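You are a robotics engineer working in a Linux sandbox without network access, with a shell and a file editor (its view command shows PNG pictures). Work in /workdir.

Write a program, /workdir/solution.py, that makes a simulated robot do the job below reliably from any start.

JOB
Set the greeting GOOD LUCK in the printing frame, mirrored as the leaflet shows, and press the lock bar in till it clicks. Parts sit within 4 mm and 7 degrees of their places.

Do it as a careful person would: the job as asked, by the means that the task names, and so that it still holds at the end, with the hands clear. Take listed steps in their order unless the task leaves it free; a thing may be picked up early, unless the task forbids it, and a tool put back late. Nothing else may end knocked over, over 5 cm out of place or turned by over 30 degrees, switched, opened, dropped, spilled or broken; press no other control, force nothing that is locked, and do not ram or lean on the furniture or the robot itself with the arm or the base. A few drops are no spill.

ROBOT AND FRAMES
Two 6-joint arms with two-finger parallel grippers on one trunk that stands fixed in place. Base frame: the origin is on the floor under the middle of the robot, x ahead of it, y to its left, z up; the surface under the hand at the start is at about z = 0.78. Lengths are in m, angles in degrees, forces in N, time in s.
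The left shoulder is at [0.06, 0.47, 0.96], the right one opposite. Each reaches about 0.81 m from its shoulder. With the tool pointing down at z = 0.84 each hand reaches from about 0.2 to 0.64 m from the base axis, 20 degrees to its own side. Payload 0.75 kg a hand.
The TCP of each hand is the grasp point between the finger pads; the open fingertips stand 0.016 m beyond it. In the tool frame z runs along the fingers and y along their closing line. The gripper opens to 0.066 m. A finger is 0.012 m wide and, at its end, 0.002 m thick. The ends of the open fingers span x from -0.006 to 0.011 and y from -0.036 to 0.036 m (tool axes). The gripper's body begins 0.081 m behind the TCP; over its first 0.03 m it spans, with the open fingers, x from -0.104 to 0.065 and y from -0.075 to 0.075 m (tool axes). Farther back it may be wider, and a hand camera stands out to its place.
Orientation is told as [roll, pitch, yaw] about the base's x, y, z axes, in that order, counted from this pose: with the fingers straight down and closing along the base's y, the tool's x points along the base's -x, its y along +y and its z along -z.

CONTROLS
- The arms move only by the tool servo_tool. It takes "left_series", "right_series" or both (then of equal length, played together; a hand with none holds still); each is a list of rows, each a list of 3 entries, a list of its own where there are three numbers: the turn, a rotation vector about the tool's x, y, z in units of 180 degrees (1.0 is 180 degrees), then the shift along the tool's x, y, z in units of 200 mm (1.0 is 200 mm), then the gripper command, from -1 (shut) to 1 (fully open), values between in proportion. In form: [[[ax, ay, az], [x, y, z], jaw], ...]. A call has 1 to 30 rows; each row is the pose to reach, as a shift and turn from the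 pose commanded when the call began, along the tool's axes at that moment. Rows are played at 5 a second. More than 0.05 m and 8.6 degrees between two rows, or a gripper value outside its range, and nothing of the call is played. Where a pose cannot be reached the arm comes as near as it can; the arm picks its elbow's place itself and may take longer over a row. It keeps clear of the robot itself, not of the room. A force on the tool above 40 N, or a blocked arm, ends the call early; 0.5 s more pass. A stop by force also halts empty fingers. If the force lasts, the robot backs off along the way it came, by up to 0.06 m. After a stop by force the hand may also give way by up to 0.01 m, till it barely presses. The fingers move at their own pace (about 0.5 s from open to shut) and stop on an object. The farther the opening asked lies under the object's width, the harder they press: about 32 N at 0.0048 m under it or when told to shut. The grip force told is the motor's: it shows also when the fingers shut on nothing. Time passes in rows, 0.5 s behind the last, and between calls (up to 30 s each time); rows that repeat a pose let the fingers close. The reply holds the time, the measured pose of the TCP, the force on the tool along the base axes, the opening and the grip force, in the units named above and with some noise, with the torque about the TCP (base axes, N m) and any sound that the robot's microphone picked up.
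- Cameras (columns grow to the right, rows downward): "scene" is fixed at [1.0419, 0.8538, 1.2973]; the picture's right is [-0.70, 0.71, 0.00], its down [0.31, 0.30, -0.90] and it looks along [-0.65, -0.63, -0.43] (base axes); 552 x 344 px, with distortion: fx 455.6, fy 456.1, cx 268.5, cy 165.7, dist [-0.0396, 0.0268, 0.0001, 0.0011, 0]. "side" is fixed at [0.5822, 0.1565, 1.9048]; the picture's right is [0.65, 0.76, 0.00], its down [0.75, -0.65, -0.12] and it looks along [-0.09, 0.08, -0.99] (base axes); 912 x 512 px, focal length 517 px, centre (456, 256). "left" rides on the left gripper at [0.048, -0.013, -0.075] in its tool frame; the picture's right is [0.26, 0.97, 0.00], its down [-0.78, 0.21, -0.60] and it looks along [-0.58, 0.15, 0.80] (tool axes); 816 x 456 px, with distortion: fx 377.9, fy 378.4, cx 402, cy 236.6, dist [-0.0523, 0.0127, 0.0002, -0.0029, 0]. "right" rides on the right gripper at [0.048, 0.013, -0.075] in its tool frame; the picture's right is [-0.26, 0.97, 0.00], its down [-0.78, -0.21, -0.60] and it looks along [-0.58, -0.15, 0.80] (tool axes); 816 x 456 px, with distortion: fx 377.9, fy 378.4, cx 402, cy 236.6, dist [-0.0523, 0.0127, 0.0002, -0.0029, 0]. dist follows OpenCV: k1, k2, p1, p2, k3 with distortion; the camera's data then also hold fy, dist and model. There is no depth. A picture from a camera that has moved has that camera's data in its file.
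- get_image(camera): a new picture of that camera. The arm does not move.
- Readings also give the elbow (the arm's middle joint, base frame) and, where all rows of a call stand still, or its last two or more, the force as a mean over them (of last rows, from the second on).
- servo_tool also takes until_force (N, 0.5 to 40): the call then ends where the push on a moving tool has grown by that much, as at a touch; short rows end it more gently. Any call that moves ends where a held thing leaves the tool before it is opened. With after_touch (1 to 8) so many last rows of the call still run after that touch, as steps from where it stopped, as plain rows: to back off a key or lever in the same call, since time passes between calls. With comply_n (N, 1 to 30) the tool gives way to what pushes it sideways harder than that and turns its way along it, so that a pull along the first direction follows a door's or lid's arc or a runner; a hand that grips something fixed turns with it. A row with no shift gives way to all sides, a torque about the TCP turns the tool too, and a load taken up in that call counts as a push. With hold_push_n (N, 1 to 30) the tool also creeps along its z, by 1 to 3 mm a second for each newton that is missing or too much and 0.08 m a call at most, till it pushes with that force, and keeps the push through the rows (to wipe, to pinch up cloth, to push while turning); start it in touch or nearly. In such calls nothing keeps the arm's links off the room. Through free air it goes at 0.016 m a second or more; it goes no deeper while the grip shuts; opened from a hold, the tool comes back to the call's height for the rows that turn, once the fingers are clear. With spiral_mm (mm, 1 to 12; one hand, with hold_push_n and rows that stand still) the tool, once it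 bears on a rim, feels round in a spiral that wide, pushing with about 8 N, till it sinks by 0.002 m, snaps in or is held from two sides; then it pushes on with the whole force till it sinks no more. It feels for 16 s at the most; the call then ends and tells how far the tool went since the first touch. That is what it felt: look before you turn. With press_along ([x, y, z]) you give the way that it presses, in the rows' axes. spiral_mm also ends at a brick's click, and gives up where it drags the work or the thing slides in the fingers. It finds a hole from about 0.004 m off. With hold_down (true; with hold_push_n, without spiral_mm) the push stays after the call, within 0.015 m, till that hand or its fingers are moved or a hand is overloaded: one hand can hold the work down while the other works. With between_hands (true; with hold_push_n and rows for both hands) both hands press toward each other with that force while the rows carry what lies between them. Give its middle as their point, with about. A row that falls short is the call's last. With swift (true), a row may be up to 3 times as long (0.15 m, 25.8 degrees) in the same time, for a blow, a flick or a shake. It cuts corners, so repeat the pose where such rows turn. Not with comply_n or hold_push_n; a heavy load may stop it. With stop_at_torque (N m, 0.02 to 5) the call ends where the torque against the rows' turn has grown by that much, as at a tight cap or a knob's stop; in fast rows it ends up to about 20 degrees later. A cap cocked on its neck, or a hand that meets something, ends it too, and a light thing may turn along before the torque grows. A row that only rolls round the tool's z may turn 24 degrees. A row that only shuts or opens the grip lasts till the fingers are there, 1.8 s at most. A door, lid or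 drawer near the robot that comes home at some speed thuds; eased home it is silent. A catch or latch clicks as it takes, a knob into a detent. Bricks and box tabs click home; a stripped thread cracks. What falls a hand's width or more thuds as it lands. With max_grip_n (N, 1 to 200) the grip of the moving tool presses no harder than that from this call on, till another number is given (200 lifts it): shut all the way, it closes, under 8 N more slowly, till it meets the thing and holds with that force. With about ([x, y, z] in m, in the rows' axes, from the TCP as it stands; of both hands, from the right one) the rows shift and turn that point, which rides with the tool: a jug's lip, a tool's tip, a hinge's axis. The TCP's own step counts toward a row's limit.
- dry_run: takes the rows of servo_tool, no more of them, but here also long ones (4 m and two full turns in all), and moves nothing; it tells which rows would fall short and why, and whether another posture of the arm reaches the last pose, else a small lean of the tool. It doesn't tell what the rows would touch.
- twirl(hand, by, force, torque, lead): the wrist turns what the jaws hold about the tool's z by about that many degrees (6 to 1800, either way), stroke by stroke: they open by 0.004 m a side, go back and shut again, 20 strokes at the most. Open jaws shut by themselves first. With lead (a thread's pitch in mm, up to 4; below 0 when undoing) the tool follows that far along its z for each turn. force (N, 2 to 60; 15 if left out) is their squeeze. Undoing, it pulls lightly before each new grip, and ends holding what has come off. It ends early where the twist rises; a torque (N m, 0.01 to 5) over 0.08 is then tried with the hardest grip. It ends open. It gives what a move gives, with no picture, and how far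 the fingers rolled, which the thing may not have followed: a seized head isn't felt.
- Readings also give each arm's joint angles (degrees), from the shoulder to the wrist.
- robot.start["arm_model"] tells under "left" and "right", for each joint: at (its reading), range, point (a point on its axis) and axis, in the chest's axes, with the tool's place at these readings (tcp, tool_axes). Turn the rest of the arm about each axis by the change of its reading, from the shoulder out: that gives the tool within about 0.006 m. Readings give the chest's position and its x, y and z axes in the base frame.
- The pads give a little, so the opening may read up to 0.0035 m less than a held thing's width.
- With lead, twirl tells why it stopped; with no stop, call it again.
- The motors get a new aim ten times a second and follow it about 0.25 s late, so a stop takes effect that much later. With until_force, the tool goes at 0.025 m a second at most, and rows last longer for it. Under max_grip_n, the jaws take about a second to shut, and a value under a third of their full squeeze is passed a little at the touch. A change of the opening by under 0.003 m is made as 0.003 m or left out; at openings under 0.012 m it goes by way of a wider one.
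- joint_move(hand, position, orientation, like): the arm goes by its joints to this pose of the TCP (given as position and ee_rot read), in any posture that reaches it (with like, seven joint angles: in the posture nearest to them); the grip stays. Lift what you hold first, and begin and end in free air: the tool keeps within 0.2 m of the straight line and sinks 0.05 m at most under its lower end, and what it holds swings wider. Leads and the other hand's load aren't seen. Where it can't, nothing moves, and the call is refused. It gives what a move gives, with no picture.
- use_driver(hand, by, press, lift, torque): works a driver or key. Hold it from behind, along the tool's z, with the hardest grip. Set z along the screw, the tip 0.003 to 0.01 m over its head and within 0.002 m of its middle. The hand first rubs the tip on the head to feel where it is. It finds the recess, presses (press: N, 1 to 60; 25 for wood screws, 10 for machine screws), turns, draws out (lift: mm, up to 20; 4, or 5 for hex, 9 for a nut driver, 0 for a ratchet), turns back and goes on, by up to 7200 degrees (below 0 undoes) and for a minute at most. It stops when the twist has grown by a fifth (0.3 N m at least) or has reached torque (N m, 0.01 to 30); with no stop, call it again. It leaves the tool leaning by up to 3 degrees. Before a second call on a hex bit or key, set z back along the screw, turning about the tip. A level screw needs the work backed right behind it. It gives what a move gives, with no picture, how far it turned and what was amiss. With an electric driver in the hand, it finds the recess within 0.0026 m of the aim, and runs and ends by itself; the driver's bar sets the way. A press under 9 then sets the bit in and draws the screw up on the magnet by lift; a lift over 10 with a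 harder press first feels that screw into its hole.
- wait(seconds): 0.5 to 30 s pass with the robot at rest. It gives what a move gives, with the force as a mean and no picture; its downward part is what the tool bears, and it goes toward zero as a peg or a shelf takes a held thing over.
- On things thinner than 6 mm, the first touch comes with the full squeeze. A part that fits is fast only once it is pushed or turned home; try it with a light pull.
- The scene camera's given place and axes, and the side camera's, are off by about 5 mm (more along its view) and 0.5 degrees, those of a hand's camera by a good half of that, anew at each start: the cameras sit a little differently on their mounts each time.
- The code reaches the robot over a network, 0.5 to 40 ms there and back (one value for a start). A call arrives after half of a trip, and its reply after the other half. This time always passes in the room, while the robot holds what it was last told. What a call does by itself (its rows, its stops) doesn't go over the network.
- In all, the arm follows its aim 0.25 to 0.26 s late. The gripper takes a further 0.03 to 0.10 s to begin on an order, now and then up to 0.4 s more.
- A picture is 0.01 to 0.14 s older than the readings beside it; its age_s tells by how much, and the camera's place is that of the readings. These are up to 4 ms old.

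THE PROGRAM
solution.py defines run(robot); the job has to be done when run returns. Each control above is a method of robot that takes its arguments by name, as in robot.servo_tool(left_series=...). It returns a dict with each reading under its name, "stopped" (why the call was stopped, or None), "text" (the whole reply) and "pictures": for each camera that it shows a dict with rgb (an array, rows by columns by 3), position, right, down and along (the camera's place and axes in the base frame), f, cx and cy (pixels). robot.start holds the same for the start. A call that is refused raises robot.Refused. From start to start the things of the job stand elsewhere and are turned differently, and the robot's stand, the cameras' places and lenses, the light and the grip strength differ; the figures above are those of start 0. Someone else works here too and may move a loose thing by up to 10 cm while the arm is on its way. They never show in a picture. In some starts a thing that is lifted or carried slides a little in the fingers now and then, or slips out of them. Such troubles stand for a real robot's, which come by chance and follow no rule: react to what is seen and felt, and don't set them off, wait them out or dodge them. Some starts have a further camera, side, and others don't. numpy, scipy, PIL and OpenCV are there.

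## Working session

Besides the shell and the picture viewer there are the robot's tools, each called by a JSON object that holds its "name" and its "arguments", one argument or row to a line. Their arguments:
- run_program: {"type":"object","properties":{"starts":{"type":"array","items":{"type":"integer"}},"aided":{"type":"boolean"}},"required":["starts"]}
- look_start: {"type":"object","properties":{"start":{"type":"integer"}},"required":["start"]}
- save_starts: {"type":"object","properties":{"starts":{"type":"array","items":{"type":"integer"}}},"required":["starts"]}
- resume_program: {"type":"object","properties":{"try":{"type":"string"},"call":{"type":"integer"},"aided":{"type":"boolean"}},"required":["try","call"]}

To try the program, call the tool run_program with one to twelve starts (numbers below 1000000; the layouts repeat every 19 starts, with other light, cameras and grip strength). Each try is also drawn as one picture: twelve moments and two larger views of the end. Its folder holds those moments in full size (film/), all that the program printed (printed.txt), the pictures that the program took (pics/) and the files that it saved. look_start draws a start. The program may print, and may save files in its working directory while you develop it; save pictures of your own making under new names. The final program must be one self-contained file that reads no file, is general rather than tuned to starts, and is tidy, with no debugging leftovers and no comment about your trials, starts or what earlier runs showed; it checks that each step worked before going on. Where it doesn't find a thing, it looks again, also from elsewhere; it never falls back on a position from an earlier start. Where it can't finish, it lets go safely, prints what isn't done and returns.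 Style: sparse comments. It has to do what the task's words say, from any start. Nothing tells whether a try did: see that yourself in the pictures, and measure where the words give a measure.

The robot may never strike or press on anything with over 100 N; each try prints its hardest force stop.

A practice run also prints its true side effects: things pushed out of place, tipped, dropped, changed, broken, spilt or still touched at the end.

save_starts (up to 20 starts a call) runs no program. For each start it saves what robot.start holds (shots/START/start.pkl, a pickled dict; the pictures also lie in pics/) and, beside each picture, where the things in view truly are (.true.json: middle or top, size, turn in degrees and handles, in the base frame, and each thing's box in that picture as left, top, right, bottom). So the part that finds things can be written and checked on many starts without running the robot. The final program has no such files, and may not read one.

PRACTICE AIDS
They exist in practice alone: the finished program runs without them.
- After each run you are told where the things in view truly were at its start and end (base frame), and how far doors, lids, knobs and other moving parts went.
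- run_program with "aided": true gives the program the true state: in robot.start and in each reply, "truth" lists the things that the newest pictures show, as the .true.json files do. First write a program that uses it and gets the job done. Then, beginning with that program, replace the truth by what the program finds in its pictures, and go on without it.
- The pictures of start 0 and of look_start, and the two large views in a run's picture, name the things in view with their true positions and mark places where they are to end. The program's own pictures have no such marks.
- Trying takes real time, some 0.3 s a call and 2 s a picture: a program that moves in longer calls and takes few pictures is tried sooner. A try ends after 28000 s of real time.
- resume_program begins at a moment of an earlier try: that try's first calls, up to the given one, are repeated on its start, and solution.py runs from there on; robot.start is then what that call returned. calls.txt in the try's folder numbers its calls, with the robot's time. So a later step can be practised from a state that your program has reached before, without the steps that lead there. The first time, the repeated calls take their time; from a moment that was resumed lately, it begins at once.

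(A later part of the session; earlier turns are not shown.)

```bash
cd /workdir; cat src/8_job.py
```

```text
# ---------------------------------------------------------------- the job

class Job(Workshop):
    """Moves the parts into the frame."""

    def __init__(self, robot):
        super().__init__(robot)
        self.unchecked = []
        self.searched = []
        self.sweeps = 0
        self.frame_home = self.frame_goal = None
        self.frame_limit = 4

    def stages(self, body, level):
        """Free poses on the board: none, upright ones, those on the side that it lies on, on any side."""
        if level == 0:
            return np.zeros((0, 4, 4))
        board, frame = self.find('board'), self.find('frame')
        sides = sorted(transposed(FACES[1:3 if body.name in ('lock', 'spacer') else 5]),
                       key=lambda side: -side[2] @ body.at[2, :3])
        things = self.boxes(body, board)[1 + len(STAND):] + (frame.boxes(self.frame_goal) if frame else [])
        return free_poses(body, board, things, np.array([AXES, *sides][:(1, 2, 5)[level - 1]]))

    def costs(self, body, poses, holds, widths, ignored=()):
        hands = poses[:, None] @ holds
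        costs = np.array([effort(arm, hands, widths + JAW_PLAY, self.boxes(body, *ignored)) for arm in self.arms])
        costs += 100 * np.abs(origin(holds)[:, 1]) * (body.name == 'lock')
        for failed in self.failed:
            costs += 2 * ((length(hands[..., :2, 3] - failed[:2, 3]) < 15 * MM)
                          & (np.abs(hands[..., :3, 1] @ failed[:3, 1]) > 0.9) & (hands[..., :3, 2] @ failed[:3, 2] > 0.95))
        return costs

    def slot_costs(self, slot, frame_at, hands, widths):
        """Only near-upright grasps, with the camera high and the fingers off the neighbours, fit a slot."""
        lock, pitch = SLOTS[slot][0] == 'lock', np.arccos(np.clip(-hands[:, 2, 2], -1, 1))
        poses = slot_poses(slot)[:, None] @ hands
        fits = np.tile((np.abs(hands[:, 0 if lock else 1, 1]) > 0.99) & (pitch < 31 * DEG) & (hands[:, 2, 0] > -0.2),
                       (len(poses), 1))
        if lock:
            row = (pose(place=SLOTS[slot - 1][1] * [0, 1, 1]), np.r_[POCKET[0], BLOCK_DEPTH, BLOCK_HEIGHT + RELIEF] / 2)
            points, radii = hand_balls(KNOB[0])
            fits[fits] = clearance(apply(poses[fits], points), radii, [row]) > 0.2 * MM
        way, grasp = np.nonzero(fits)
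        poses = shifted(frame_at[..., None, :, :] @ poses[fits], 5 * MM * Z)
        costs = np.full((2, *frame_at.shape[:-2], *fits.shape), np.inf)
        costs[..., way, grasp] = [effort(arm, poses, widths[grasp] + JAW_PLAY, self.boxes(*self.bodies))
                                    + (pitch[grasp] / (30 * DEG)) ** 2 for arm in self.arms]
        return costs

    def plan(self, body, slot=None):
        """The next move on the way to the slot or, with no slot, to stand upright on the board."""
        hands, widths = grasps(body)
        frame, best = self.find('frame'), (np.inf,)
        goals = self.stages(body, 1) if slot is None else frame.at @ slot_poses(slot)
        costs = self.costs(body, body.at[None], hands, widths)
        if np.isinf(costs).all() or not len(goals):
            return None
        costs = np.concatenate([costs, self.costs(body, goals, hands, widths) if slot is None
                                else self.slot_costs(slot, frame.at, hands, widths)], 1)
        for level in (0, 2, 3) if slot is None else range(4):
            stages = self.stages(body, level)
            detours = (length(origin(stages) - body.centre) + length(origin(stages) - frame.centre))[:, None] / 2
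            found = first_move(np.concatenate([costs, self.costs(body, stages, hands, widths) + detours], 1), len(goals))
            if found[0] < best[0]:
                best = (*found, np.concatenate([body.at[None], goals, stages]))
            if best[0] < (level + 2) * MOVE_COST + 1:
                break
        if len(best) == 1:
            return None
        _, arm, grasp, end, poses = best
        return self.arms[arm], hands[grasp], widths[grasp], poses[end], slot is not None and end <= len(goals)

    def grasp(self, arm, body, hold, width):
        """Closes the fingers on a body, and gives its pose in the hand."""
        arm.jaw = FULL_OPENING
        self.travel(arm, above(body.at @ hold, HOVER))
        self.look(arm, body)
        goal = body.at @ hold
        self.failed.append(goal)
        if arm.room(goal[None], width + JAW_PLAY - 2 * MM, self.boxes(body))[0] < 0:
            raise Trouble(f'the {body.name} is not free for that grasp', body.centre)
        arm.jaw = width + JAW_PLAY
        arm.settle(above(goal, 18 * MM), 1.6 * MM)
        arm.settle(goal, tries=2)
        arm.grip(0)
        offset = origin(inverse(arm.hand()) @ goal)
        if not width - 6 * MM < arm.opening < width + 3.5 * MM or length(offset) > 5 * MM:
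            raise Trouble(f'the grasp of the {body.name} failed', body.centre)
        self.failed.pop()
        return shifted(inverse(hold), offset * [1, 0, 1])

    def let_go(self, arm, goal, play=JAW_PLAY):
        body, arm.load = arm.load, None
        body.expect(goal, LOOSE)
        self.bodies.append(body)
        arm.release(play)

    def put(self, arm, goal):
        body, hand = arm.load, goal @ inverse(arm.held)
        self.travel(arm, shifted(hand, HOVER * Z))
        sure = self.look(arm)
        low = apply(goal, body.hull)[:, 2].min() - apply(hand, arm.cargo())[:, 2].min()
        hand = shifted(hand, (max(low, -MM) + (0.7 if sure else 4) * MM) * Z)
        arm.line(shifted(hand, 8 * MM * Z))
        arm.settle(hand, 2 * MM, 2)
        self.let_go(arm, shifted(goal, (origin(arm.hand() @ arm.held) - origin(goal)) * [1, 1, 0]))
        if body.name == 'block':
            self.inspect(body)
        else:
            self.look(arm, body)

    def inspect(self, block):
        side = max(axes(block.at).T, key=lambda axis: abs(axis[0]))
        self.scan(block.centre, 40 * MM, np.arctan(side[1] / side[0]))

    def slot_error(self, body, slot):
        errors = step_between(slot_poses(slot), inverse(self.find('frame').at) @ body.at)
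        return np.abs(errors[length(errors[:, 3:]).argmin()])

    def seated(self):
        """The parts that stand in the frame in the right order, near enough to be pushed home."""
        result = []
        for slot, (name, _) in enumerate(SLOTS):
            limit = np.r_[7 * MM, 18 * MM if name == 'spacer' else 9 * MM, 2.5 * MM, 6 * DEG, 6 * DEG, 15 * DEG]
            fitting = [body for body in self.contents() if body.name == name and (self.slot_error(body, slot) < limit).all()]
            if not fitting or (name == 'lock' and not any(arm.heard_click for arm in self.arms)):
                break
            result.append(fitting[0])
        return result

    def entry(self, slot):
        """Where in the frame a part can come down clear of its neighbours."""
        frame, (name, home) = self.find('frame'), SLOTS[slot]
        half, place = SHAPES[name].half, home[:2].copy()
        for body, (_, other) in zip(self.seated(), SLOTS):
            points = apply(inverse(frame.at) @ body.at, body.hull)
            k = int(abs(other[1] - home[1]) > 5 * MM)
            points = points[np.abs(points[:, 1 - k] - home[1 - k]) < half[1 - k] + 10 * MM]
            place[k] = np.min(points[:, k] - half[k], initial=place[k])
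        return place - np.array([2.5, 10.5 if name == 'spacer' else 2.5]) * MM

    def insert(self, arm, slot, goal):
        """Lowers the load beside its neighbours and pushes it against them; a bar enters one end first."""
        body, frame, (name, home) = arm.load, self.find('frame'), SLOTS[slot]
        turned, bar = axes(inverse(frame.at) @ goal), name in ('spacer', 'lock')

        def hand(u, v, height, dip=0.0):
            return frame.at @ pose(about(Y, dip) @ turned, (u, v, home[2] + height)) @ inverse(arm.held)

        high, rim = BLOCK_HEIGHT + RELIEF + 4 * MM, POCKET[2] + 3 * MM
        self.travel(arm, hand(*self.entry(slot), high + 9 * MM))
        for _ in range(3):
            if not self.look(arm, frame) or arm.leeway(arm.joints(hand(*home[:2], 0))) < -3 * DEG:
                raise Trouble(f'the {name} has slipped in the fingers', frame.centre)
            (u, v), (end_u, end_v) = self.entry(slot), home[:2] + PUSH
            arm.settle(hand(u, v, high), MM)
            if name == 'spacer':
                end_v, depth = v, 1.5 * MM
            elif name == 'lock':
                arm.line(hand(u, v, rim))
                v, depth = end_v, 2 * MM
                arm.line(hand(u, v, rim), pace=3 * MM)
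            else:
                solid = [box for other in (frame, *self.contents()) for box in other.boxes()]
                depths = np.arange(1, 7, 0.5) * MM
                gaps = arm.room(np.array([hand(*home[:2], depth) for depth in depths]), arm.opening + 5 * MM, solid)
                depth = depths[np.argmax(gaps > min(2.5 * MM, gaps.max() - 0.2 * MM))]
            if bar:
                arm.line(hand(u, v, rim + 3 * MM, DIP), hand(u, v, POCKET[2], DIP), pace=4 * MM)
                arm.line(hand(end_u + 0.8 * MM, v, POCKET[2], DIP), hand(end_u + 0.8 * MM, v, 5.5 * MM),
                         hand(end_u, v, depth), pace=3 * MM)
            elif u - body.half[0] < 2 * MM - POCKET[0] / 2:
                arm.line(hand(u, v, rim))
                arm.line(hand(end_u, v, rim), hand(end_u, v, depth), pace=3 * MM)
            else:
                arm.line(hand(u, v, depth), pace=5 * MM)
            if not self.look(arm):
                raise Trouble(f'the {name} has slipped in the fingers', frame.centre)
            sole = apply(inverse(frame.at) @ body.at, body.hull * [1, 1, 0] - home[2] * Z)
            if sole[:, 2].max() < POCKET[2] - 1.5 * MM:
                break
            arm.rise(high)
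        else:
            raise Trouble(f'the {name} does not enter the frame', frame.centre)
        if name == 'lock':
            self.press(arm)
        elif not bar:
            arm.line(hand(*home[:2] + PUSH, depth), pace=3 * MM)
        place = np.minimum(origin(inverse(frame.at) @ arm.hand() @ arm.held), home)
        self.let_go(arm, frame.at @ pose(turned, np.r_[place[:2], home[2]]), 3 * MM)
        self.look(arm, body)
        if name == 'lock' and not arm.heard_click:
            raise Trouble('the lock has not clicked', frame.centre)

    def press(self, arm):
        """Bears down on the lock, harder and harder, till it clicks."""
        up, q = self.find('frame').at[:3, 2], arm.q
        for force in range(10, 50, 4):
            arm.push(q, -force * up)
            if arm.heard_click or arm.reply[arm.name + '_force'] @ up > 34.5:
                break
        arm.push(arm.q, 0 * up)

    def close_up(self, spacer):
        """Straddles the first row and the spacer, and draws them together."""
        frame, span = self.find('frame'), BLOCK_DEPTH + SPACER[1]
        angles = grid((6, 3, 0), np.arange(-30, 31, 7.5), (0, 180)) * DEG
        turns = about(X, angles[:, 0]) @ about(Y, angles[:, 1]) @ about(Z, angles[:, 2]) @ DOWN
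        height = POCKET[2] + 2.2 * MM + 5 * MM * np.abs(np.sin(angles[:, 1])) - span / 2 * np.sin(angles[:, 0])
        hands = frame.at @ pose(turns, (POCKET[1] - span) / 2 * Y + height[:, None] * Z)
        boxes = self.boxes(frame, *self.contents())
        costs = np.array([effort(arm, hands, FULL_OPENING, boxes) + (arm is not self.active) - 10 * angles[:, 0]
                          + 0.2 * np.abs(arm.joints(hands)[:, 5] - arm.q[5]) for arm in self.arms])
        which, best = np.unravel_index(costs.argmin(), costs.shape)
        if np.isinf(costs.min()):
            raise Trouble('the spacer is out of reach')
        arm, local = self.arms[which], inverse(frame.at) @ hands[best]
        arm.jaw = FULL_OPENING
        self.travel(arm, shifted(hands[best], HOVER * Z))
        self.look(arm, spacer)
        edge = apply(inverse(frame.at) @ spacer.at, spacer.hull)[:, 1].min()
        aside = min(edge - 3 * MM + FULL_OPENING / 2 - local[1, 3], 0) * Y
        arm.settle(frame.at @ shifted(local, 18 * MM * Z + aside))
        arm.settle(frame.at @ shifted(local, aside), MM, 2)
        arm.grip(span + 12 * MM)
        arm.settle(frame.at @ shifted(local, 0.5 * MM * Y), MM, 2)
        arm.grip(span - 0.5 * MM)
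        arm.release(6 * MM)
        spacer.at = min(frame.at @ slot_poses(SPACER_SLOT), key=lambda at: -at[:3, 0] @ spacer.at[:3, 0])
        self.look(arm, spacer)

    def move(self, candidates, slot=None):
        """Moves one of the candidates on or, if none can be grasped, a part that is in the way."""
        seated = self.seated()
        neighbours = sorted((body for body in self.bodies if body.name in PARTS and body not in [*candidates, *seated]),
                            key=lambda body: length(body.centre - candidates[0].centre))
        neighbours = [body for body in neighbours if length(body.centre - candidates[0].centre) < 0.09]
        for body in [*candidates, *neighbours]:
            if body.name == 'block':
                faces = FACES[np.abs(FACES[:, :, 2] @ body.at[2, :3]) < 0.75]
                body.relabel(np.round(max(faces, key=lambda face: face[:, 2] @ body.at[0, :3])))
            planned = self.plan(body, slot if body in candidates else None)
            if planned:
                arm, hold, width, goal, arrives = planned
                arm.held, arm.load = self.grasp(arm, body, hold, width), body
                self.bodies.remove(body)
                arm.rise(HOVER)
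                return self.insert(arm, slot, goal) if arrives else self.put(arm, goal)
        raise Trouble(f'there is no way to move the {candidates[0].name}', candidates[0].centre)

    def frame_costs(self, poses, first_slot):
        """How hard the frame is to fill at these poses; infinite where it would tip or is out of reach."""
        spots = apply(inverse(self.find('board').at) @ poses, np.array([0 * Z, SLOTS[-1][1]]))
        inside = ((BOARD[:2] / 2 - np.abs(spots[..., :2])).min(-1) - [13 * MM, 7 * MM]).min(-1)
        costs = np.where(inside > 0, 6 * np.exp(-np.abs(inside) / (6 * MM)), np.inf)
        for slot in (0, 3, 4, 5, 8, 9):
            some = np.isfinite(costs)
            if slot >= first_slot and some.any():
                holds = grasps(Body(SLOTS[slot][0], np.eye(4)))
                costs[some] += self.slot_costs(slot, poses[some], *holds).min((0, 2, 3))
        return costs

    def shift_frame(self, first_slot):
        """Draws the frame a little way to where it stands firm and within reach."""
        frame, board, contents = self.find('frame'), self.find('board'), self.contents()
        steps = grid(*[np.arange(-44, 45, 5.5) * MM] * 2, np.arange(-24, 25, 12) * DEG)
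        steps = steps[length(steps[:, :2]) < 45 * MM]
        yaw = np.arctan2(self.frame_home[1, 0], self.frame_home[0, 0])
        floor = board.centre[2] + BOARD[2] / 2 + FRAME[2] - POCKET[2]
        poses = pose(about(Z, yaw + steps[:, 2]), np.c_[origin(self.frame_home)[:2] + steps[:, :2], np.full(len(steps), floor)])
        swept = np.hstack([apply(nudged(frame.at, share * step_between(frame.at, poses)), frame.hull) for share in (0.5, 1)])
        others = [body for body in self.bodies if body not in (frame, board, *contents)]
        touched = np.array([clearance(swept, 0, body.boxes()) < 3 * MM for body in others]).reshape(-1, len(poses))
        tolls = np.array([MOVE_COST if body.name in (*PARTS, 'block') else 1000 for body in others]) @ touched
        costs = self.frame_costs(poses, first_slot) + tolls + 20 * length(steps * [1, 1, 0.06])
        if costs.min() > min(1000, self.frame_costs(frame.at[None], first_slot)[0] - 1):
            if np.isfinite(self.frame_limit):
                self.frame_limit = np.inf
                return None
            raise Trouble('there is no good place for the frame', frame.centre)
        goal = self.frame_goal = poses[costs.argmin()]
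        if tolls[costs.argmin()]:
            return self.move([body for body, hit in zip(others, touched[:, costs.argmin()]) if hit])
        holds, widths = grasps(frame)
        costs = (self.costs(frame, frame.at[None], holds, widths) + self.costs(frame, goal[None], holds, widths, contents))[:, 0]
        which, best = np.unravel_index(costs.argmin(), costs.shape)
        if np.isinf(costs.min()):
            raise Trouble('the frame cannot be grasped', frame.centre)
        arm, self.frame_goal, self.frame_limit = self.arms[which], None, np.inf
        held = self.grasp(arm, frame, holds[best], widths[best])
        arm.line(shifted(goal, 1.5 * MM * Z) @ inverse(held), pace=4 * MM)
        arm.settle(goal @ inverse(held), tries=2)
        for body in (*contents, frame):
            body.at = goal @ inverse(frame.at) @ body.at
        arm.release(JAW_PLAY)
        self.look(arm, frame)

    def search(self, name):
        """Looks for a part among the unread blocks, which it brings into view, or all over the table."""
        def unread(place, reach):
            return min((body for body in self.bodies if body.name == 'block' and length(body.centre - place) < reach
                        and sum(length(body.centre - spot) < 15 * MM for spot in self.searched) <= self.sweeps),
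                       key=lambda body: length((body.centre - place) * [1, 0.4, 1]), default=None)

        board = self.find('board')
        block = unread(board.centre, 1) if name in LETTERS else None
        if block:
            self.inspect(block)
            again = unread(block.centre, 15 * MM)
            self.searched.append(block.centre)
            if again:
                self.move([again])
                self.searched.pop()
        elif self.sweeps < 4:
            self.sweeps += 1
            self.take_stock(self.sweep(), board.centre + 0.02 * X, (0.5, 0.8))
        else:
            raise Trouble(f'the {name} is not to be seen')

    def step(self):
        """Does the next thing that is to be done."""
        frame, seated = self.find('frame'), self.seated()
        if frame is None:
            return self.search('frame')
        if self.frame_home is None or length(frame.centre - origin(self.frame_home)) > 0.06:
            self.frame_home = frame.at
        slot = len(seated)
        name = SLOTS[slot][0]
        strays = [body for body in self.contents() if body not in seated]
        parts = [body for body in strays or self.bodies if body.name == name and body not in seated]
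        if strays and parts != strays:
            self.move(sorted(strays, key=lambda body: -body.centre[2]))
            self.scan(frame.centre, 0.07)
        elif self.frame_costs(frame.at[None], slot)[0] >= self.frame_limit:
            self.shift_frame(slot)
        elif slot == SPACER_SLOT + 1 and self.slot_error(seated[-1], SPACER_SLOT)[[1, 5]] @ [1, 0.045] > 3.5 * MM:
            self.close_up(seated[-1])
        elif parts:
            self.move(sorted(parts, key=lambda body: -body.at[2, 2]), slot)
        else:
            self.search(name)

    def free_hand(self):
        """Brings the working hand up into free air, and finds out whether it still holds its load."""
        arm = self.active
        if arm.load and arm.opening < 6 * MM:
            arm.load = None
        if not arm.load and arm.jaw < FULL_OPENING:
            arm.grip(min(max(arm.jaw, arm.opening + 5 * MM), FULL_OPENING))
        arm.rise(np.clip(TABLE_HEIGHT + 0.09 - arm.hand()[2, 3], 0, 0.07))
        arm.jump(arm.q)

    def set_aside(self, arm):
        body, hold = arm.load, inverse(arm.held)[None]
        body.at = arm.hand() @ arm.held
        poses = self.stages(body, 3)
        costs = self.costs(body, poses, hold, np.array([arm.opening]))[self.arms.index(arm), :, 0]
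        if not np.isfinite(costs).any():
            raise Trouble(f'there is no place for the {body.name}')
        self.put(arm, poses[(costs + 3 * length(origin(poses) - body.centre)).argmin()])

    def recover(self):
        if self.active:
            self.free_hand()
            if self.active.load:
                self.set_aside(self.active)
        while self.unchecked and self.bodies:
            board = self.find('board')
            reach = BOARD / 2 - [30 * MM, 10 * MM, 0]
            self.scan(np.clip(self.unchecked.pop(), board.centre - reach, board.centre + reach + 0.06 * X), 0.12)

    def work(self):
        troubles, upset = 0, False
        for _ in range(80):
            try:
                if upset:
                    self.recover()
                    upset = False
                if len(self.bodies) < 2:
                    self.survey()
                if len(self.seated()) == len(SLOTS) or troubles > 14:
                    break
                self.step()
            except (Trouble, self.robot.Refused) as error:
                print(f'Trouble: {error}')
                troubles, upset = troubles + 1, True
                if getattr(error, 'place', None) is not None:
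                    self.unchecked.append(error.place)
                if troubles > 17:
                    break

    def finish(self):
        """Puts down what is still held, clears the hands away and tells what is not done."""
        for _ in range(3):
            try:
                if self.active:
                    self.free_hand()
                    if self.active.load:
                        self.set_aside(self.active)
                    self.park(self.active)
                break
            except (Trouble, self.robot.Refused) as error:
                print(f'Trouble: {error}')
        left = [name for name, _ in SLOTS[len(self.seated()):]]
        print(f"Not set in the frame: {', '.join(left)}." if left else 'GOOD LUCK is set and the lock has clicked.')


def run(robot):
    job = Job(robot)
    job.work()
    job.finish()
```

```bash
cd /workdir; cat src/3_arm.py; cat dev/hook.py
```

```text
# ---------------------------------------------------------------- arms

UPPER_ARM, BEND, FOREARM, WRIST = np.hypot(0.05955, 0.3), np.arctan2(0.05955, 0.3), 0.3, 0.1998
JOINT_LOW = np.array([-110, -70, 24, -100, 14, -168]) * DEG
JOINT_HIGH = np.array([110, 62, 150, 100, 116, 168]) * DEG
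FINGERTIPS = pose(place=(2.85 * MM, 0, 16.2 * MM))
FULL_OPENING, JAW_PLAY, HOVER = 66 * MM, 8 * MM, 32 * MM
# Hand frame: the tool's axes, between the fingertips. Rows: z, back x, front x, inner y, outer y.
FINGER = np.array([[0, -4.85, 4.85, 0, 2.6], [-37, -18.6, 12.1, 3.84, 19.15],
                   [-55, -25, 16, 5.7, 25.5], [-80, -30, 22, 8, 29]]) * MM
HAND_BALLS = np.array(
    [[x, y, -107, 15] for x in (-12, 8) for y in range(-64, 65, 16)]
    + [[x, y, z, 14] for x, z in ((-91, -129), (-79, -135), (-67, -141)) for y in (-14, 0, 14)]
    + [[-45, 0, -140, 20], [51, -8, -93, 16], [51, 8, -93, 16]]
    + [[0, 0, z, 38] for z in range(-140, -216, -25)]) * MM


def finger_section(z):
    return [np.interp(-z, -FINGER[:, 0], FINGER[:, k]) for k in range(1, 5)]


def finger_points():
    points = []
    for z in -np.r_[0:32:4, 32:81:8] * MM:
        back, front, inner, outer = finger_section(z)
        front += 10 * MM * (-78 * MM < z < -58 * MM)
        points += [[x, outer, z] for x in np.linspace(back, front, 3 if z > -6 * MM else 5)]
        points += [[back, inner, z], [front, inner, z]]
    return np.array(points)


FINGER_POINTS = finger_points()


def hand_balls(opening):
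    points = np.vstack([FINGER_POINTS, FINGER_POINTS * [1, -1, 1], HAND_BALLS[:, :3]])
    radii = np.r_[np.zeros(2 * len(FINGER_POINTS)), HAND_BALLS[:, 3]]
    sides = np.repeat([0.5, -0.5, 0], [len(FINGER_POINTS)] * 2 + [len(HAND_BALLS)])
    return points + np.multiply.outer(opening, np.outer(sides, Y)), radii


def read_pose(position, angles):
    return pose(Rotation.from_euler('xyz', angles, degrees=True).as_matrix() @ DOWN, position)


def gravity_load(q):
    """What the arm's weight asks of each joint, in arbitrary units."""
    upper, fore = q[..., 1] + BEND, q[..., 1] + q[..., 2]
    c, s, c4, s4 = np.cos(fore), np.sin(fore), np.cos(q[..., 3]), np.sin(q[..., 3])
    c5, s5 = np.cos(q[..., 4]), np.sin(q[..., 4])
    tool = s * c5 + c * c4 * s5
    elbow = s + 0.4 * tool
    return np.stack([0 * s, np.sin(upper) + 0.5 * elbow, elbow, -s * s4 * s5,
                     c * s5 + s * c4 * c5, 0 * s], -1)


class Arm:
    """Kinematics, their calibration, and moves that make up for sag and friction."""

    # Joint offsets, the camera's mount, and the give of the joints under load.
    SPREAD = np.r_[np.array([1.5, 1.5, 2, 2, 2, 4]) * DEG, [3 * MM] * 3, [0.4 * DEG] * 3,
                   np.array([0.01, 0.7, 0.7, 0.5, 0.5, 0.01]) * DEG]
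    SAG = np.array([0, 0.98, 0.5, 0.35, 0.22, 0]) * DEG
    DRAG = np.array([0.15, 0.24, 0.33, 0.1, 0.17, 0.17]) * DEG
    GIVE_PER_TORQUE = np.array([0.18, 0.18, 0.22, 0.45, 0.45, 0.45]) * DEG
    DRAG_PER_LOAD = np.array([0, 0.48, 0.08, 0.08, 0, 0]) * DEG

    def __init__(self, robot, name):
        self.robot, self.name = robot, name
        start = robot.start
        self.side = 1 if name == 'left' else -1
        self.shoulder = np.round(np.add(start['chest position'],
                                        start['arm_model'][name]['point'][1]), 3)
        self.heard_click = False
        self.read(start)
        picture = start['pictures'][name]
        u, _, v = np.linalg.svd(np.array([picture[k] for k in ('right', 'down', 'along')]).T)
        self.mount = inverse(self.forward(self.q)) @ pose(u @ v, picture['position'])
        self.camera_in_hand = inverse(FINGERTIPS) @ self.mount
        self.calibration = np.zeros(len(self.SPREAD))
        self.drift = np.eye(4)
        self.command, self.way = None, np.zeros(6)
        self.jaw = FULL_OPENING
        self.load = self.held = None

    def read(self, reply):
        """Takes the joint angles from their own readings and from the tool's together."""
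        self.reply, self.opening = reply, reply[self.name + '_width']
        self.heard_click |= any(sound in str(reply.get('heard')) for sound in ('snap', 'click'))
        q = np.delete(reply[self.name + '_joint angles'], 2) * DEG * [-self.side, 1, 1, -self.side, 1, -self.side]
        tool = read_pose(reply[self.name + '_position'], reply[self.name + '_ee_rot'])
        weights = np.repeat([0.03 * DEG / (0.07 * MM), 0.6], 3)
        slopes = step_between(self.forward(q), self.forward(q + 1e-5 * np.eye(6))) / 1e-5 * weights
        self.q = q + np.linalg.solve(slopes @ slopes.T + np.eye(6),
                                     slopes @ (step_between(self.forward(q), tool) * weights))

    def elbow(self, q):
        return self.shoulder + UPPER_ARM * (about(Z, q[..., 0]) @ about(Y, q[..., 1] + BEND))[..., 2]

    def forward(self, q):
        fore = about(Z, q[..., 0]) @ about(Y, q[..., 1] + q[..., 2])
        tool = fore @ about(Z, q[..., 3]) @ about(Y, q[..., 4]) @ about(Z, q[..., 5])
        return pose(tool, self.elbow(q) + FOREARM * fore[..., 2] + WRIST * tool[..., 2])

    def backward(self, tool):
        wrist = origin(tool) - WRIST * tool[..., :3, 2] - self.shoulder
        bend = np.arccos(np.clip((dot(wrist, wrist) - UPPER_ARM ** 2 - FOREARM ** 2)
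                                 / (2 * UPPER_ARM * FOREARM), -1, 1))
        lean = (np.arctan2(length(wrist[..., :2]), wrist[..., 2])
                - np.arctan2(FOREARM * np.sin(bend), UPPER_ARM + FOREARM * np.cos(bend)))
        heading = np.arctan2(wrist[..., 1], wrist[..., 0])
        rest = transposed(about(Z, heading) @ about(Y, lean + bend)) @ axes(tool)
        return np.stack([heading, lean - BEND, bend + BEND,
                         np.arctan2(rest[..., 1, 2], rest[..., 0, 2]),
                         np.arccos(np.clip(rest[..., 2, 2], -1, 1)),
                         np.arctan2(rest[..., 2, 1], -rest[..., 2, 0])], -1)

    def camera(self, q, calibration=None):
        c = self.calibration if calibration is None else calibration
        true = q + c[..., :6] + c[..., 12:] * gravity_load(q)
        return self.forward(true) @ nudged(self.mount, c[..., 6:12])

    def hand(self, q=None):
        return self.drift @ self.camera(self.q if q is None else q) @ inverse(self.camera_in_hand)

    def joints(self, hand):
        c = self.calibration
        tool = self.camera_in_hand @ inverse(nudged(self.mount, c[6:12]))
        q = self.backward(inverse(self.drift) @ hand @ tool) - c[:6]
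        return q - c[12:] * gravity_load(q)

    @staticmethod
    def leeway(q):
        return np.minimum(q - JOINT_LOW, JOINT_HIGH - q).min(-1)

    def cargo(self):
        """Points of what the hand holds, in the hand's frame."""
        return apply(self.held, self.load.hull) if self.load else np.zeros((0, 3))

    def room(self, hands, opening, boxes, cargo=np.zeros((0, 3))):
        """The gap between the boxes and the hand, its forearm and what it holds."""
        points, radii = hand_balls(opening)
        if len(cargo):
            points, radii = np.vstack([points, cargo]), np.r_[radii, np.zeros(len(cargo))]
        elbow = self.elbow(self.joints(hands))[:, None]
        wrist = apply(hands, -Z[None] * (WRIST + FINGERTIPS[2, 3]))
        forearm = wrist + np.linspace(0, 1, 9)[:, None] * (elbow - wrist)
        return np.minimum(clearance(apply(hands, points), radii, boxes),
                          clearance(forearm, 0.04, boxes))

    def aim(self, q, way):
        """The command that brings the joints to q when they move the given ways."""
        load = gravity_load(q)
        return q - self.SAG * load + way * (self.DRAG + self.DRAG_PER_LOAD * np.abs(load))

    def jump(self, q):
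        """An absolute move; it also tells what the motors are commanded to."""
        command = self.aim(q, np.zeros(6))
        tool = self.forward(command)
        angles = Rotation.from_matrix(axes(tool) @ DOWN).as_euler('xyz', degrees=True)
        self.read(self.robot.joint_move(hand=self.name, position=origin(tool).tolist(),
                                        orientation=angles.tolist()))
        self.command, self.way = command, np.zeros(6)

    def send(self, commands):
        path = [self.command]
        for command in commands:
            step = step_between(self.forward(path[-1]), self.forward(command))
            count = 1 + int(max(length(step[:3]) / (40 * MM), length(step[3:]) / (7.6 * DEG)))
            path += list(np.linspace(path[-1], command, count + 1)[1:])
        for first in range(1, len(path), 30):
            batch = np.array(path[first:first + 30])
            steps = inverse(self.forward(self.command)) @ self.forward(batch)
            rows = [[(rotvec(axes(step)) / np.pi).tolist(), (origin(step) / 0.2).tolist(),
                     float(np.clip(2 * self.jaw / FULL_OPENING - 1, -1, 1))] for step in steps]
            self.read(self.robot.servo_tool(**{self.name + '_series': rows}))
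            self.command, stop = batch[-1], self.reply['stopped']
            if stop or 'out of reach' in self.reply['text']:
                self.command = self.aim(self.q, np.zeros(6))
                raise Trouble(f"the {self.name} arm was stopped: {stop or 'out of reach'}",
                              origin(self.hand()) if stop else None)

    def follow(self, path):
        last, commands = self.q, []
        for q in path:
            moves = np.abs(q - last) > 0.04 * DEG
            last, self.way = np.where(moves, q, last), np.where(moves, np.sign(q - last), self.way)
            commands.append(self.aim(q, self.way))
        self.send(commands + commands[-1:])

    def line(self, *goals, pace=6 * MM):
        """Straight moves that slow down toward their ends."""
        hands = [self.hand()]
        for goal in goals:
            step = step_between(hands[-1], goal)
            rows = max(length(step[:3]) / pace, length(step[3:]) / (3 * DEG), 0.01)
            left = np.r_[np.arange(0.7, rows, 1)[::-1], [0.2] * int(rows > 0.3), 0] / rows
            hands += list(nudged(hands[-1], (1 - left[:, None]) * step))
        self.follow(self.joints(np.array(hands[1:])))

    def settle(self, goal, within=1.3 * MM, tries=3):
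        for _ in range(tries):
            self.line(goal)
            if length(step_between(self.hand(), goal) * [1, 1, 0.5, 0.02, 0.02, 0.02]) < within:
                break

    def rise(self, height):
        self.line(shifted(self.hand(), height * Z), pace=10 * MM)

    def push(self, q, force):
        """Bears with about that force on what the hand touches at q."""
        torques = (origin(self.forward(q + 1e-5 * np.eye(6))) - origin(self.forward(q))) / 1e-5 @ force
        self.send([self.aim(q, np.tanh(torques)) + self.GIVE_PER_TORQUE * torques] * 2)

    def route(self, goal, boxes):
        """Joint angles from here to the goal, as low and straight as the boxes allow; None if blocked."""
        here, q = self.hand(), self.joints(goal)
        share = np.linspace(0, 1, 41)[:, None]
        ramp = np.minimum(1, 5 * np.minimum(share, 1 - share))
        turning = self.hand(self.q + share * (q - self.q))
        straight = pose(axes(turning), origin(here) + share * (origin(goal) - origin(here)))
        best = (-np.inf, None)
        for detour in sorted(grid([0, -.04, -.08, -.14], [0, -.06, -.13], [0, .02, .04, .07, .12, .2]), key=length):
            for base in (straight, turning):
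                hands = shifted(base, ramp * detour)
                path = self.joints(hands)
                if (self.leeway(path).min() < min(self.leeway(self.q), 0) - 5 * DEG
                        or np.abs(np.diff(path, axis=0)).max() > 25 * DEG):
                    continue
                gap = self.room(hands, max(self.jaw, self.opening), boxes, self.cargo())
                margin = (gap - (min(gap[0], gap[-1], 12 * MM) - MM) * (1 - ramp[:, 0])
                          - 12 * MM * ramp[:, 0]).min()
                if margin >= 0:
                    return path
                best = max(best, (gap.min(), path), key=lambda found: found[0])
        return best[1] if best[0] > min(0, self.room(here[None], self.opening, boxes, self.cargo())[0]) - MM else None

    def travel(self, goal, boxes):
        path = self.route(goal, boxes)
        if path is None:
            raise Trouble(f'the {self.name} hand has no free way')
        tools = self.forward(path)
        steps = step_between(tools[:-1], tools[1:])
        pace = 24 * MM if self.load else 30 * MM
        effort = np.r_[0, np.cumsum(np.maximum(length(steps[:, :3]) / pace,
                                               length(steps[:, 3:]) / (6.4 * DEG)) + 1e-6)]
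        ease = [0.15, 0.6] if effort[-1] > 1.5 else []
        inner = np.linspace(0.6 * bool(ease), effort[-1] - 0.6 * bool(ease), int(effort[-1]) + 2)
        marks = np.r_[inner, effort[-1] - np.array(ease[:1]), effort[-1]]
        self.follow(np.array([np.interp(marks, effort, joint) for joint in path.T]).T)
        if length(origin(self.hand()) - origin(goal)) > 8 * MM:
            raise Trouble(f'the {self.name} arm fell short')

    def grip(self, opening):
        self.jaw = opening
        self.send([self.command])

    def release(self, play):
        self.grip(min(self.opening + play + 1.5 * MM, FULL_OPENING))
        self.rise(HOVER)
        self.grip(FULL_OPENING)

    def viewpoint(self, spot, eye, boxes, roll):
        """A hand pose that shows the spot beside the fingers, from near the eye."""
        distance = length(eye - spot)
        slopes = grid(*[np.arange(-1.2, 1.3, 0.15)] * 2)
        toward = unit(np.c_[slopes, np.ones(len(slopes))])
        toward = toward[np.argsort(-toward @ (eye - spot))[:120]]
        level = turn(unit(np.cross(Z, toward)) * np.arccos(toward[:, 2:])) @ DOWN
        turns = level[:, None] @ about(Z, np.arange(0, 360, 15) * DEG) @ about(X, -6 * DEG)
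        cameras = pose(turns, (spot + distance * toward)[:, None]).reshape(-1, 4, 4)
        hands = cameras @ inverse(self.camera_in_hand)
        q = self.joints(hands)
        cost = (length(origin(cameras) - eye) / distance * 5 + 0.3 * np.abs(q - self.q)[:, :5].sum(1)
                + (2 * hands[:, 2, 2] if roll is None else 0.5 * np.abs(q[:, 5] - roll * DEG * self.side)))
        order = [k for k in np.argsort(cost) if self.leeway(q[k]) > 4 * DEG]
        for first in range(0, len(order), 60):
            batch = hands[order[first:first + 60]]
            free = self.room(batch, FULL_OPENING, boxes) > 20 * MM
            if free.any():
                return batch[free.argmax()]
        return None


# ---- dev hook
import pickle as _pk, traceback as _tb, time as _time, os as _os, sys as _sys
np.set_printoptions(precision=1, suppress=True, linewidth=200)
class _Proxy:
    def __init__(s, robot):
        s._r = robot; s.Refused = robot.Refused; s.start = robot.start; s.log = [('start', {}, s._pack(robot.start))]; s.t = robot.start.get('time_s', 0); s.base = 0; s.troubles = []
    def _pack(s, r):
        r = dict(r)
        if r.get('pictures'):
            r['pictures'] = {k: dict(p, rgb=cv2.imencode('.png', p['rgb'])[1]) for k, p in r['pictures'].items() if k in ('left', 'right')}
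        return r
    def __getattr__(s, name):
        f = getattr(s._r, name)
        def call(**kw):
            try: r = f(**kw)
            except s._r.Refused as e:
                s.log.append((name, kw, {'refused': str(e)})); _say('REFUSED', name, e); raise
            s.t = r.get('time_s', s.t)
            for line in r.get('text', '').split('\n'):
                if any(w in line.lower() for w in ('sound', 'heard', 'click', 'thud', 'stopped', 'short')): _say('TEXT', line[:300])
            s.log.append((name, kw, s._pack(r))); return r
        return call
_P = None; _notes = []; _looks = []; _out = open('trace.txt', 'w')
def _n(): return _P.base + len(_P.log) - 1
def _say(*a): print('%4d %5.0f' % (_n(), _P.t), *a, file=_out, flush=True)
def _mm(step): return np.r_[step[:3] * 1000, np.degrees(step[3:])]
def _wrap(cls, name):
    def deco(f):
        old = getattr(cls, name)
        setattr(cls, name, lambda self, *a, **k: f(old, self, *a, **k))
    return deco
def _world(job): return [(b.name, b.at.copy(), b.stretch.copy()) for b in job.bodies]
def _state(job):
    return dict(n=_n(), arms=[{k: v for k, v in a.__dict__.items() if k not in ('robot', 'reply', 'load')} for a in job.arms], bodies=_world(job),
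                active=job.active and job.active.name, other={k: v for k, v in job.__dict__.items() if k not in ('robot', 'arms', 'bodies', 'active') and not k.startswith('_')})
def _restore(job, st):
    for a, d in zip(job.arms, st['arms']): a.__dict__.update(d)
    job.bodies = []
    for name, at, stretch in st['bodies']:
        b = Body(name, at, FIXED if name == 'board' else SEEN); b.stretch = stretch; b.elastic = False; job.bodies.append(b)
    job.active = next((a for a in job.arms if a.name == st['active']), None); job.__dict__.update(st['other'])
@_wrap(Arm, 'follow')
def _(old, self, path, *a, **k):
    q0, c0, w0 = self.q, self.command, self.way
    old(self, path, *a, **k)
    _notes.append(dict(n=_n(), hand=self.name, q0=q0, path=np.array(path), q=self.q, cmd=self.command, cmd0=c0, way0=w0, way=self.way, a=a, k=k))
@_wrap(Arm, 'line')
def _(old, self, *goals, **k):
    d = length(origin(goals[-1]) - origin(self.hand())); old(self, *goals, **k); e = _mm(step_between(goals[-1], self.hand())); f = np.array(self.reply[self.name + '_force'])
    fr = _JOB and _JOB.find('frame'); tag = ''
    if fr and length(fr.centre - origin(self.hand())) < .08: e = (e.reshape(2, 3) @ axes(fr.at)).ravel(); f = f @ axes(fr.at); tag = 'uv'
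    _say('   line %.0f' % (d * 1000), tag, e, 'F', f.round())
_JOB = None
@_wrap(Workshop, '__init__')
def _(old, self, robot):
    global _JOB
    _JOB = self; old(self, robot)
@_wrap(Arm, 'grip')
def _(old, self, o, **k):
    old(self, o, **k); _say('   grip %.1f -> %.1f F %.0f' % (o * 1000, self.opening * 1000, self.reply[self.name + '_finger_force']))
@_wrap(Workshop, 'photo')
def _(old, self, arm):
    self._view = old(self, arm); return self._view
@_wrap(Workshop, 'look')
def _(old, self, arm, sought=None):
    f0 = self.find('frame') and self.find('frame').at; before = sought and sought.at; held = arm.held; w0 = _world(self); t = _time.process_time(); d0 = arm.drift
    try: return old(self, arm, sought)
    finally:
        v = self._view; fr = self.find('frame')
        _looks.append(dict(n=_n(), hand=arm.name, q=v.q, opening=v.opening, at=v.at, cih=arm.camera_in_hand, before=w0, after=_world(self), model=arm.camera(v.q), drift0=d0, held0=held,
                           load=arm.load and (arm.load.name, arm.load.at.copy(), arm.load.stretch), sought=sought and sought in self.bodies and self.bodies.index(sought)))
        s = ['  look %.1fs drift' % (_time.process_time() - t), _mm(step_between(arm.camera(v.q), v.at))]
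        if fr and sought is not fr and length(_mm(step_between(f0, fr.at))) > 1: s += ['| fr', (_mm(step_between(f0, fr.at)).reshape(2, 3) @ axes(fr.at)).ravel()[[0, 1, 5]]]
        if sought: s += ['|', sought.name, _mm(step_between(before, sought.at)), 's%.2f/%d' % support([v], sought, self.bodies + [arm.load] * bool(arm.load))]
        if arm.load: s += ['| held', _mm(step_between(held, arm.held)), 's%.2f/%d' % support([v], arm.load, self.bodies)]
        b = arm.load or sought
        if b and fr and b is not fr and length(b.centre - fr.centre) < .08:
            k = min((k for k in range(len(SLOTS)) if SLOTS[k][0] == b.name), key=lambda k: length(origin(inverse(fr.at) @ b.at) - SLOTS[k][1]), default=None)
            if k is not None: s += ['| slot', min((_mm(step_between(p, inverse(fr.at) @ b.at)) for p in slot_poses(k)), key=lambda e: abs(e[5]))]
        _say(*s)
@_wrap(Workshop, 'take_stock')
def _(old, self, views, *a):
    t = _time.process_time(); old(self, views, *a)
    _say('stock %.0fs' % (_time.process_time() - t), len(views), '@%.0f,%.0f,%.0f' % (*a[0][:2] * 1000, a[1][0] * 500), ' '.join('%s(%.0f,%.0f,%.0f T%.0f)' % (b.name, *(b.centre * 1000 - [0, 0, 780]), np.degrees(np.arccos(np.clip(b.at[2, 2], -1, 1)))) for b in self.bodies))
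@_wrap(Job, 'plan')
def _(old, self, body, *a, **k):
    t = _time.process_time(); r = old(self, body, *a, **k)
    if r: _say('plan %.1fs' % (_time.process_time() - t), body.name, r[0].name, 'axis', np.abs(r[1][:3, 1]).argmax(), 'lean %.0f -> %.0f' % tuple(np.degrees(np.arccos(-(p @ r[1])[2, 2] * .9999)) for p in (body.at, r[3])), body.centre * 1000, '->', origin(r[3]) * 1000, 'SLOT' if r[4] else 'stage')
    return r
@_wrap(Job, 'step')
def _(old, self):
    _pk.dump(_state(self), open('state_%d.pkl' % _n(), 'wb')); _say('STEP'); return old(self)
@_wrap(Job, 'recover')
def _(old, self):
    _say('RECOVER', np.array(self.unchecked) * 1000); return old(self)
_print = print
def print(*a, **k):
    if not k and str(a[0]).startswith('Trouble'): _say('TROUBLE', str(a[0])[9:200]); _P.troubles.append(str(a[0])[9:49])
    else: _print(*a, **k)
@_wrap(Job, 'shift_frame')
def _(old, self, k):
    _say('SHIFT', self.find('frame').centre * 1000); old(self, k); _say('SHIFTED', self.find('frame').centre * 1000, self.frame_goal is not None)
@_wrap(Arm, 'push')
def _(old, self, q, f):
    old(self, q, f); _say('   push %.0f' % length(f), _mm(step_between(self.forward(q), self.forward(self.q))), self.reply[self.name + '_force'])
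@_wrap(Workshop, 'survey')
def _(old, self):
    if not _RESUME: return old(self)
    _restore(self, _RESUME)
_RESUME = None
if globals().get('RESUME'): _RESUME = _pk.load(open('/workdir/runs/%s/state_%d.pkl' % RESUME, 'rb'))
_run = run
def run(robot):
    global _P
    _P = p = _Proxy(robot); t = _time.process_time()
    if _RESUME:
        p.base = _RESUME['n']; p.start = dict(_pk.load(open('/workdir/shots/0/start.pkl', 'rb')))
    try: _run(p)
    except Exception: print(_tb.format_exc()[-900:]); _say(_tb.format_exc())
    finally:
        print('cpu %.0f calls %d pics %d' % (_time.process_time() - t, len(p.log), sum(c[0] == 'get_image' for c in p.log)), len(p.troubles), list(dict.fromkeys(p.troubles))[:4])
        _pk.dump((p.log, _notes, _looks, p.base), open('log.pkl', 'wb'))
```

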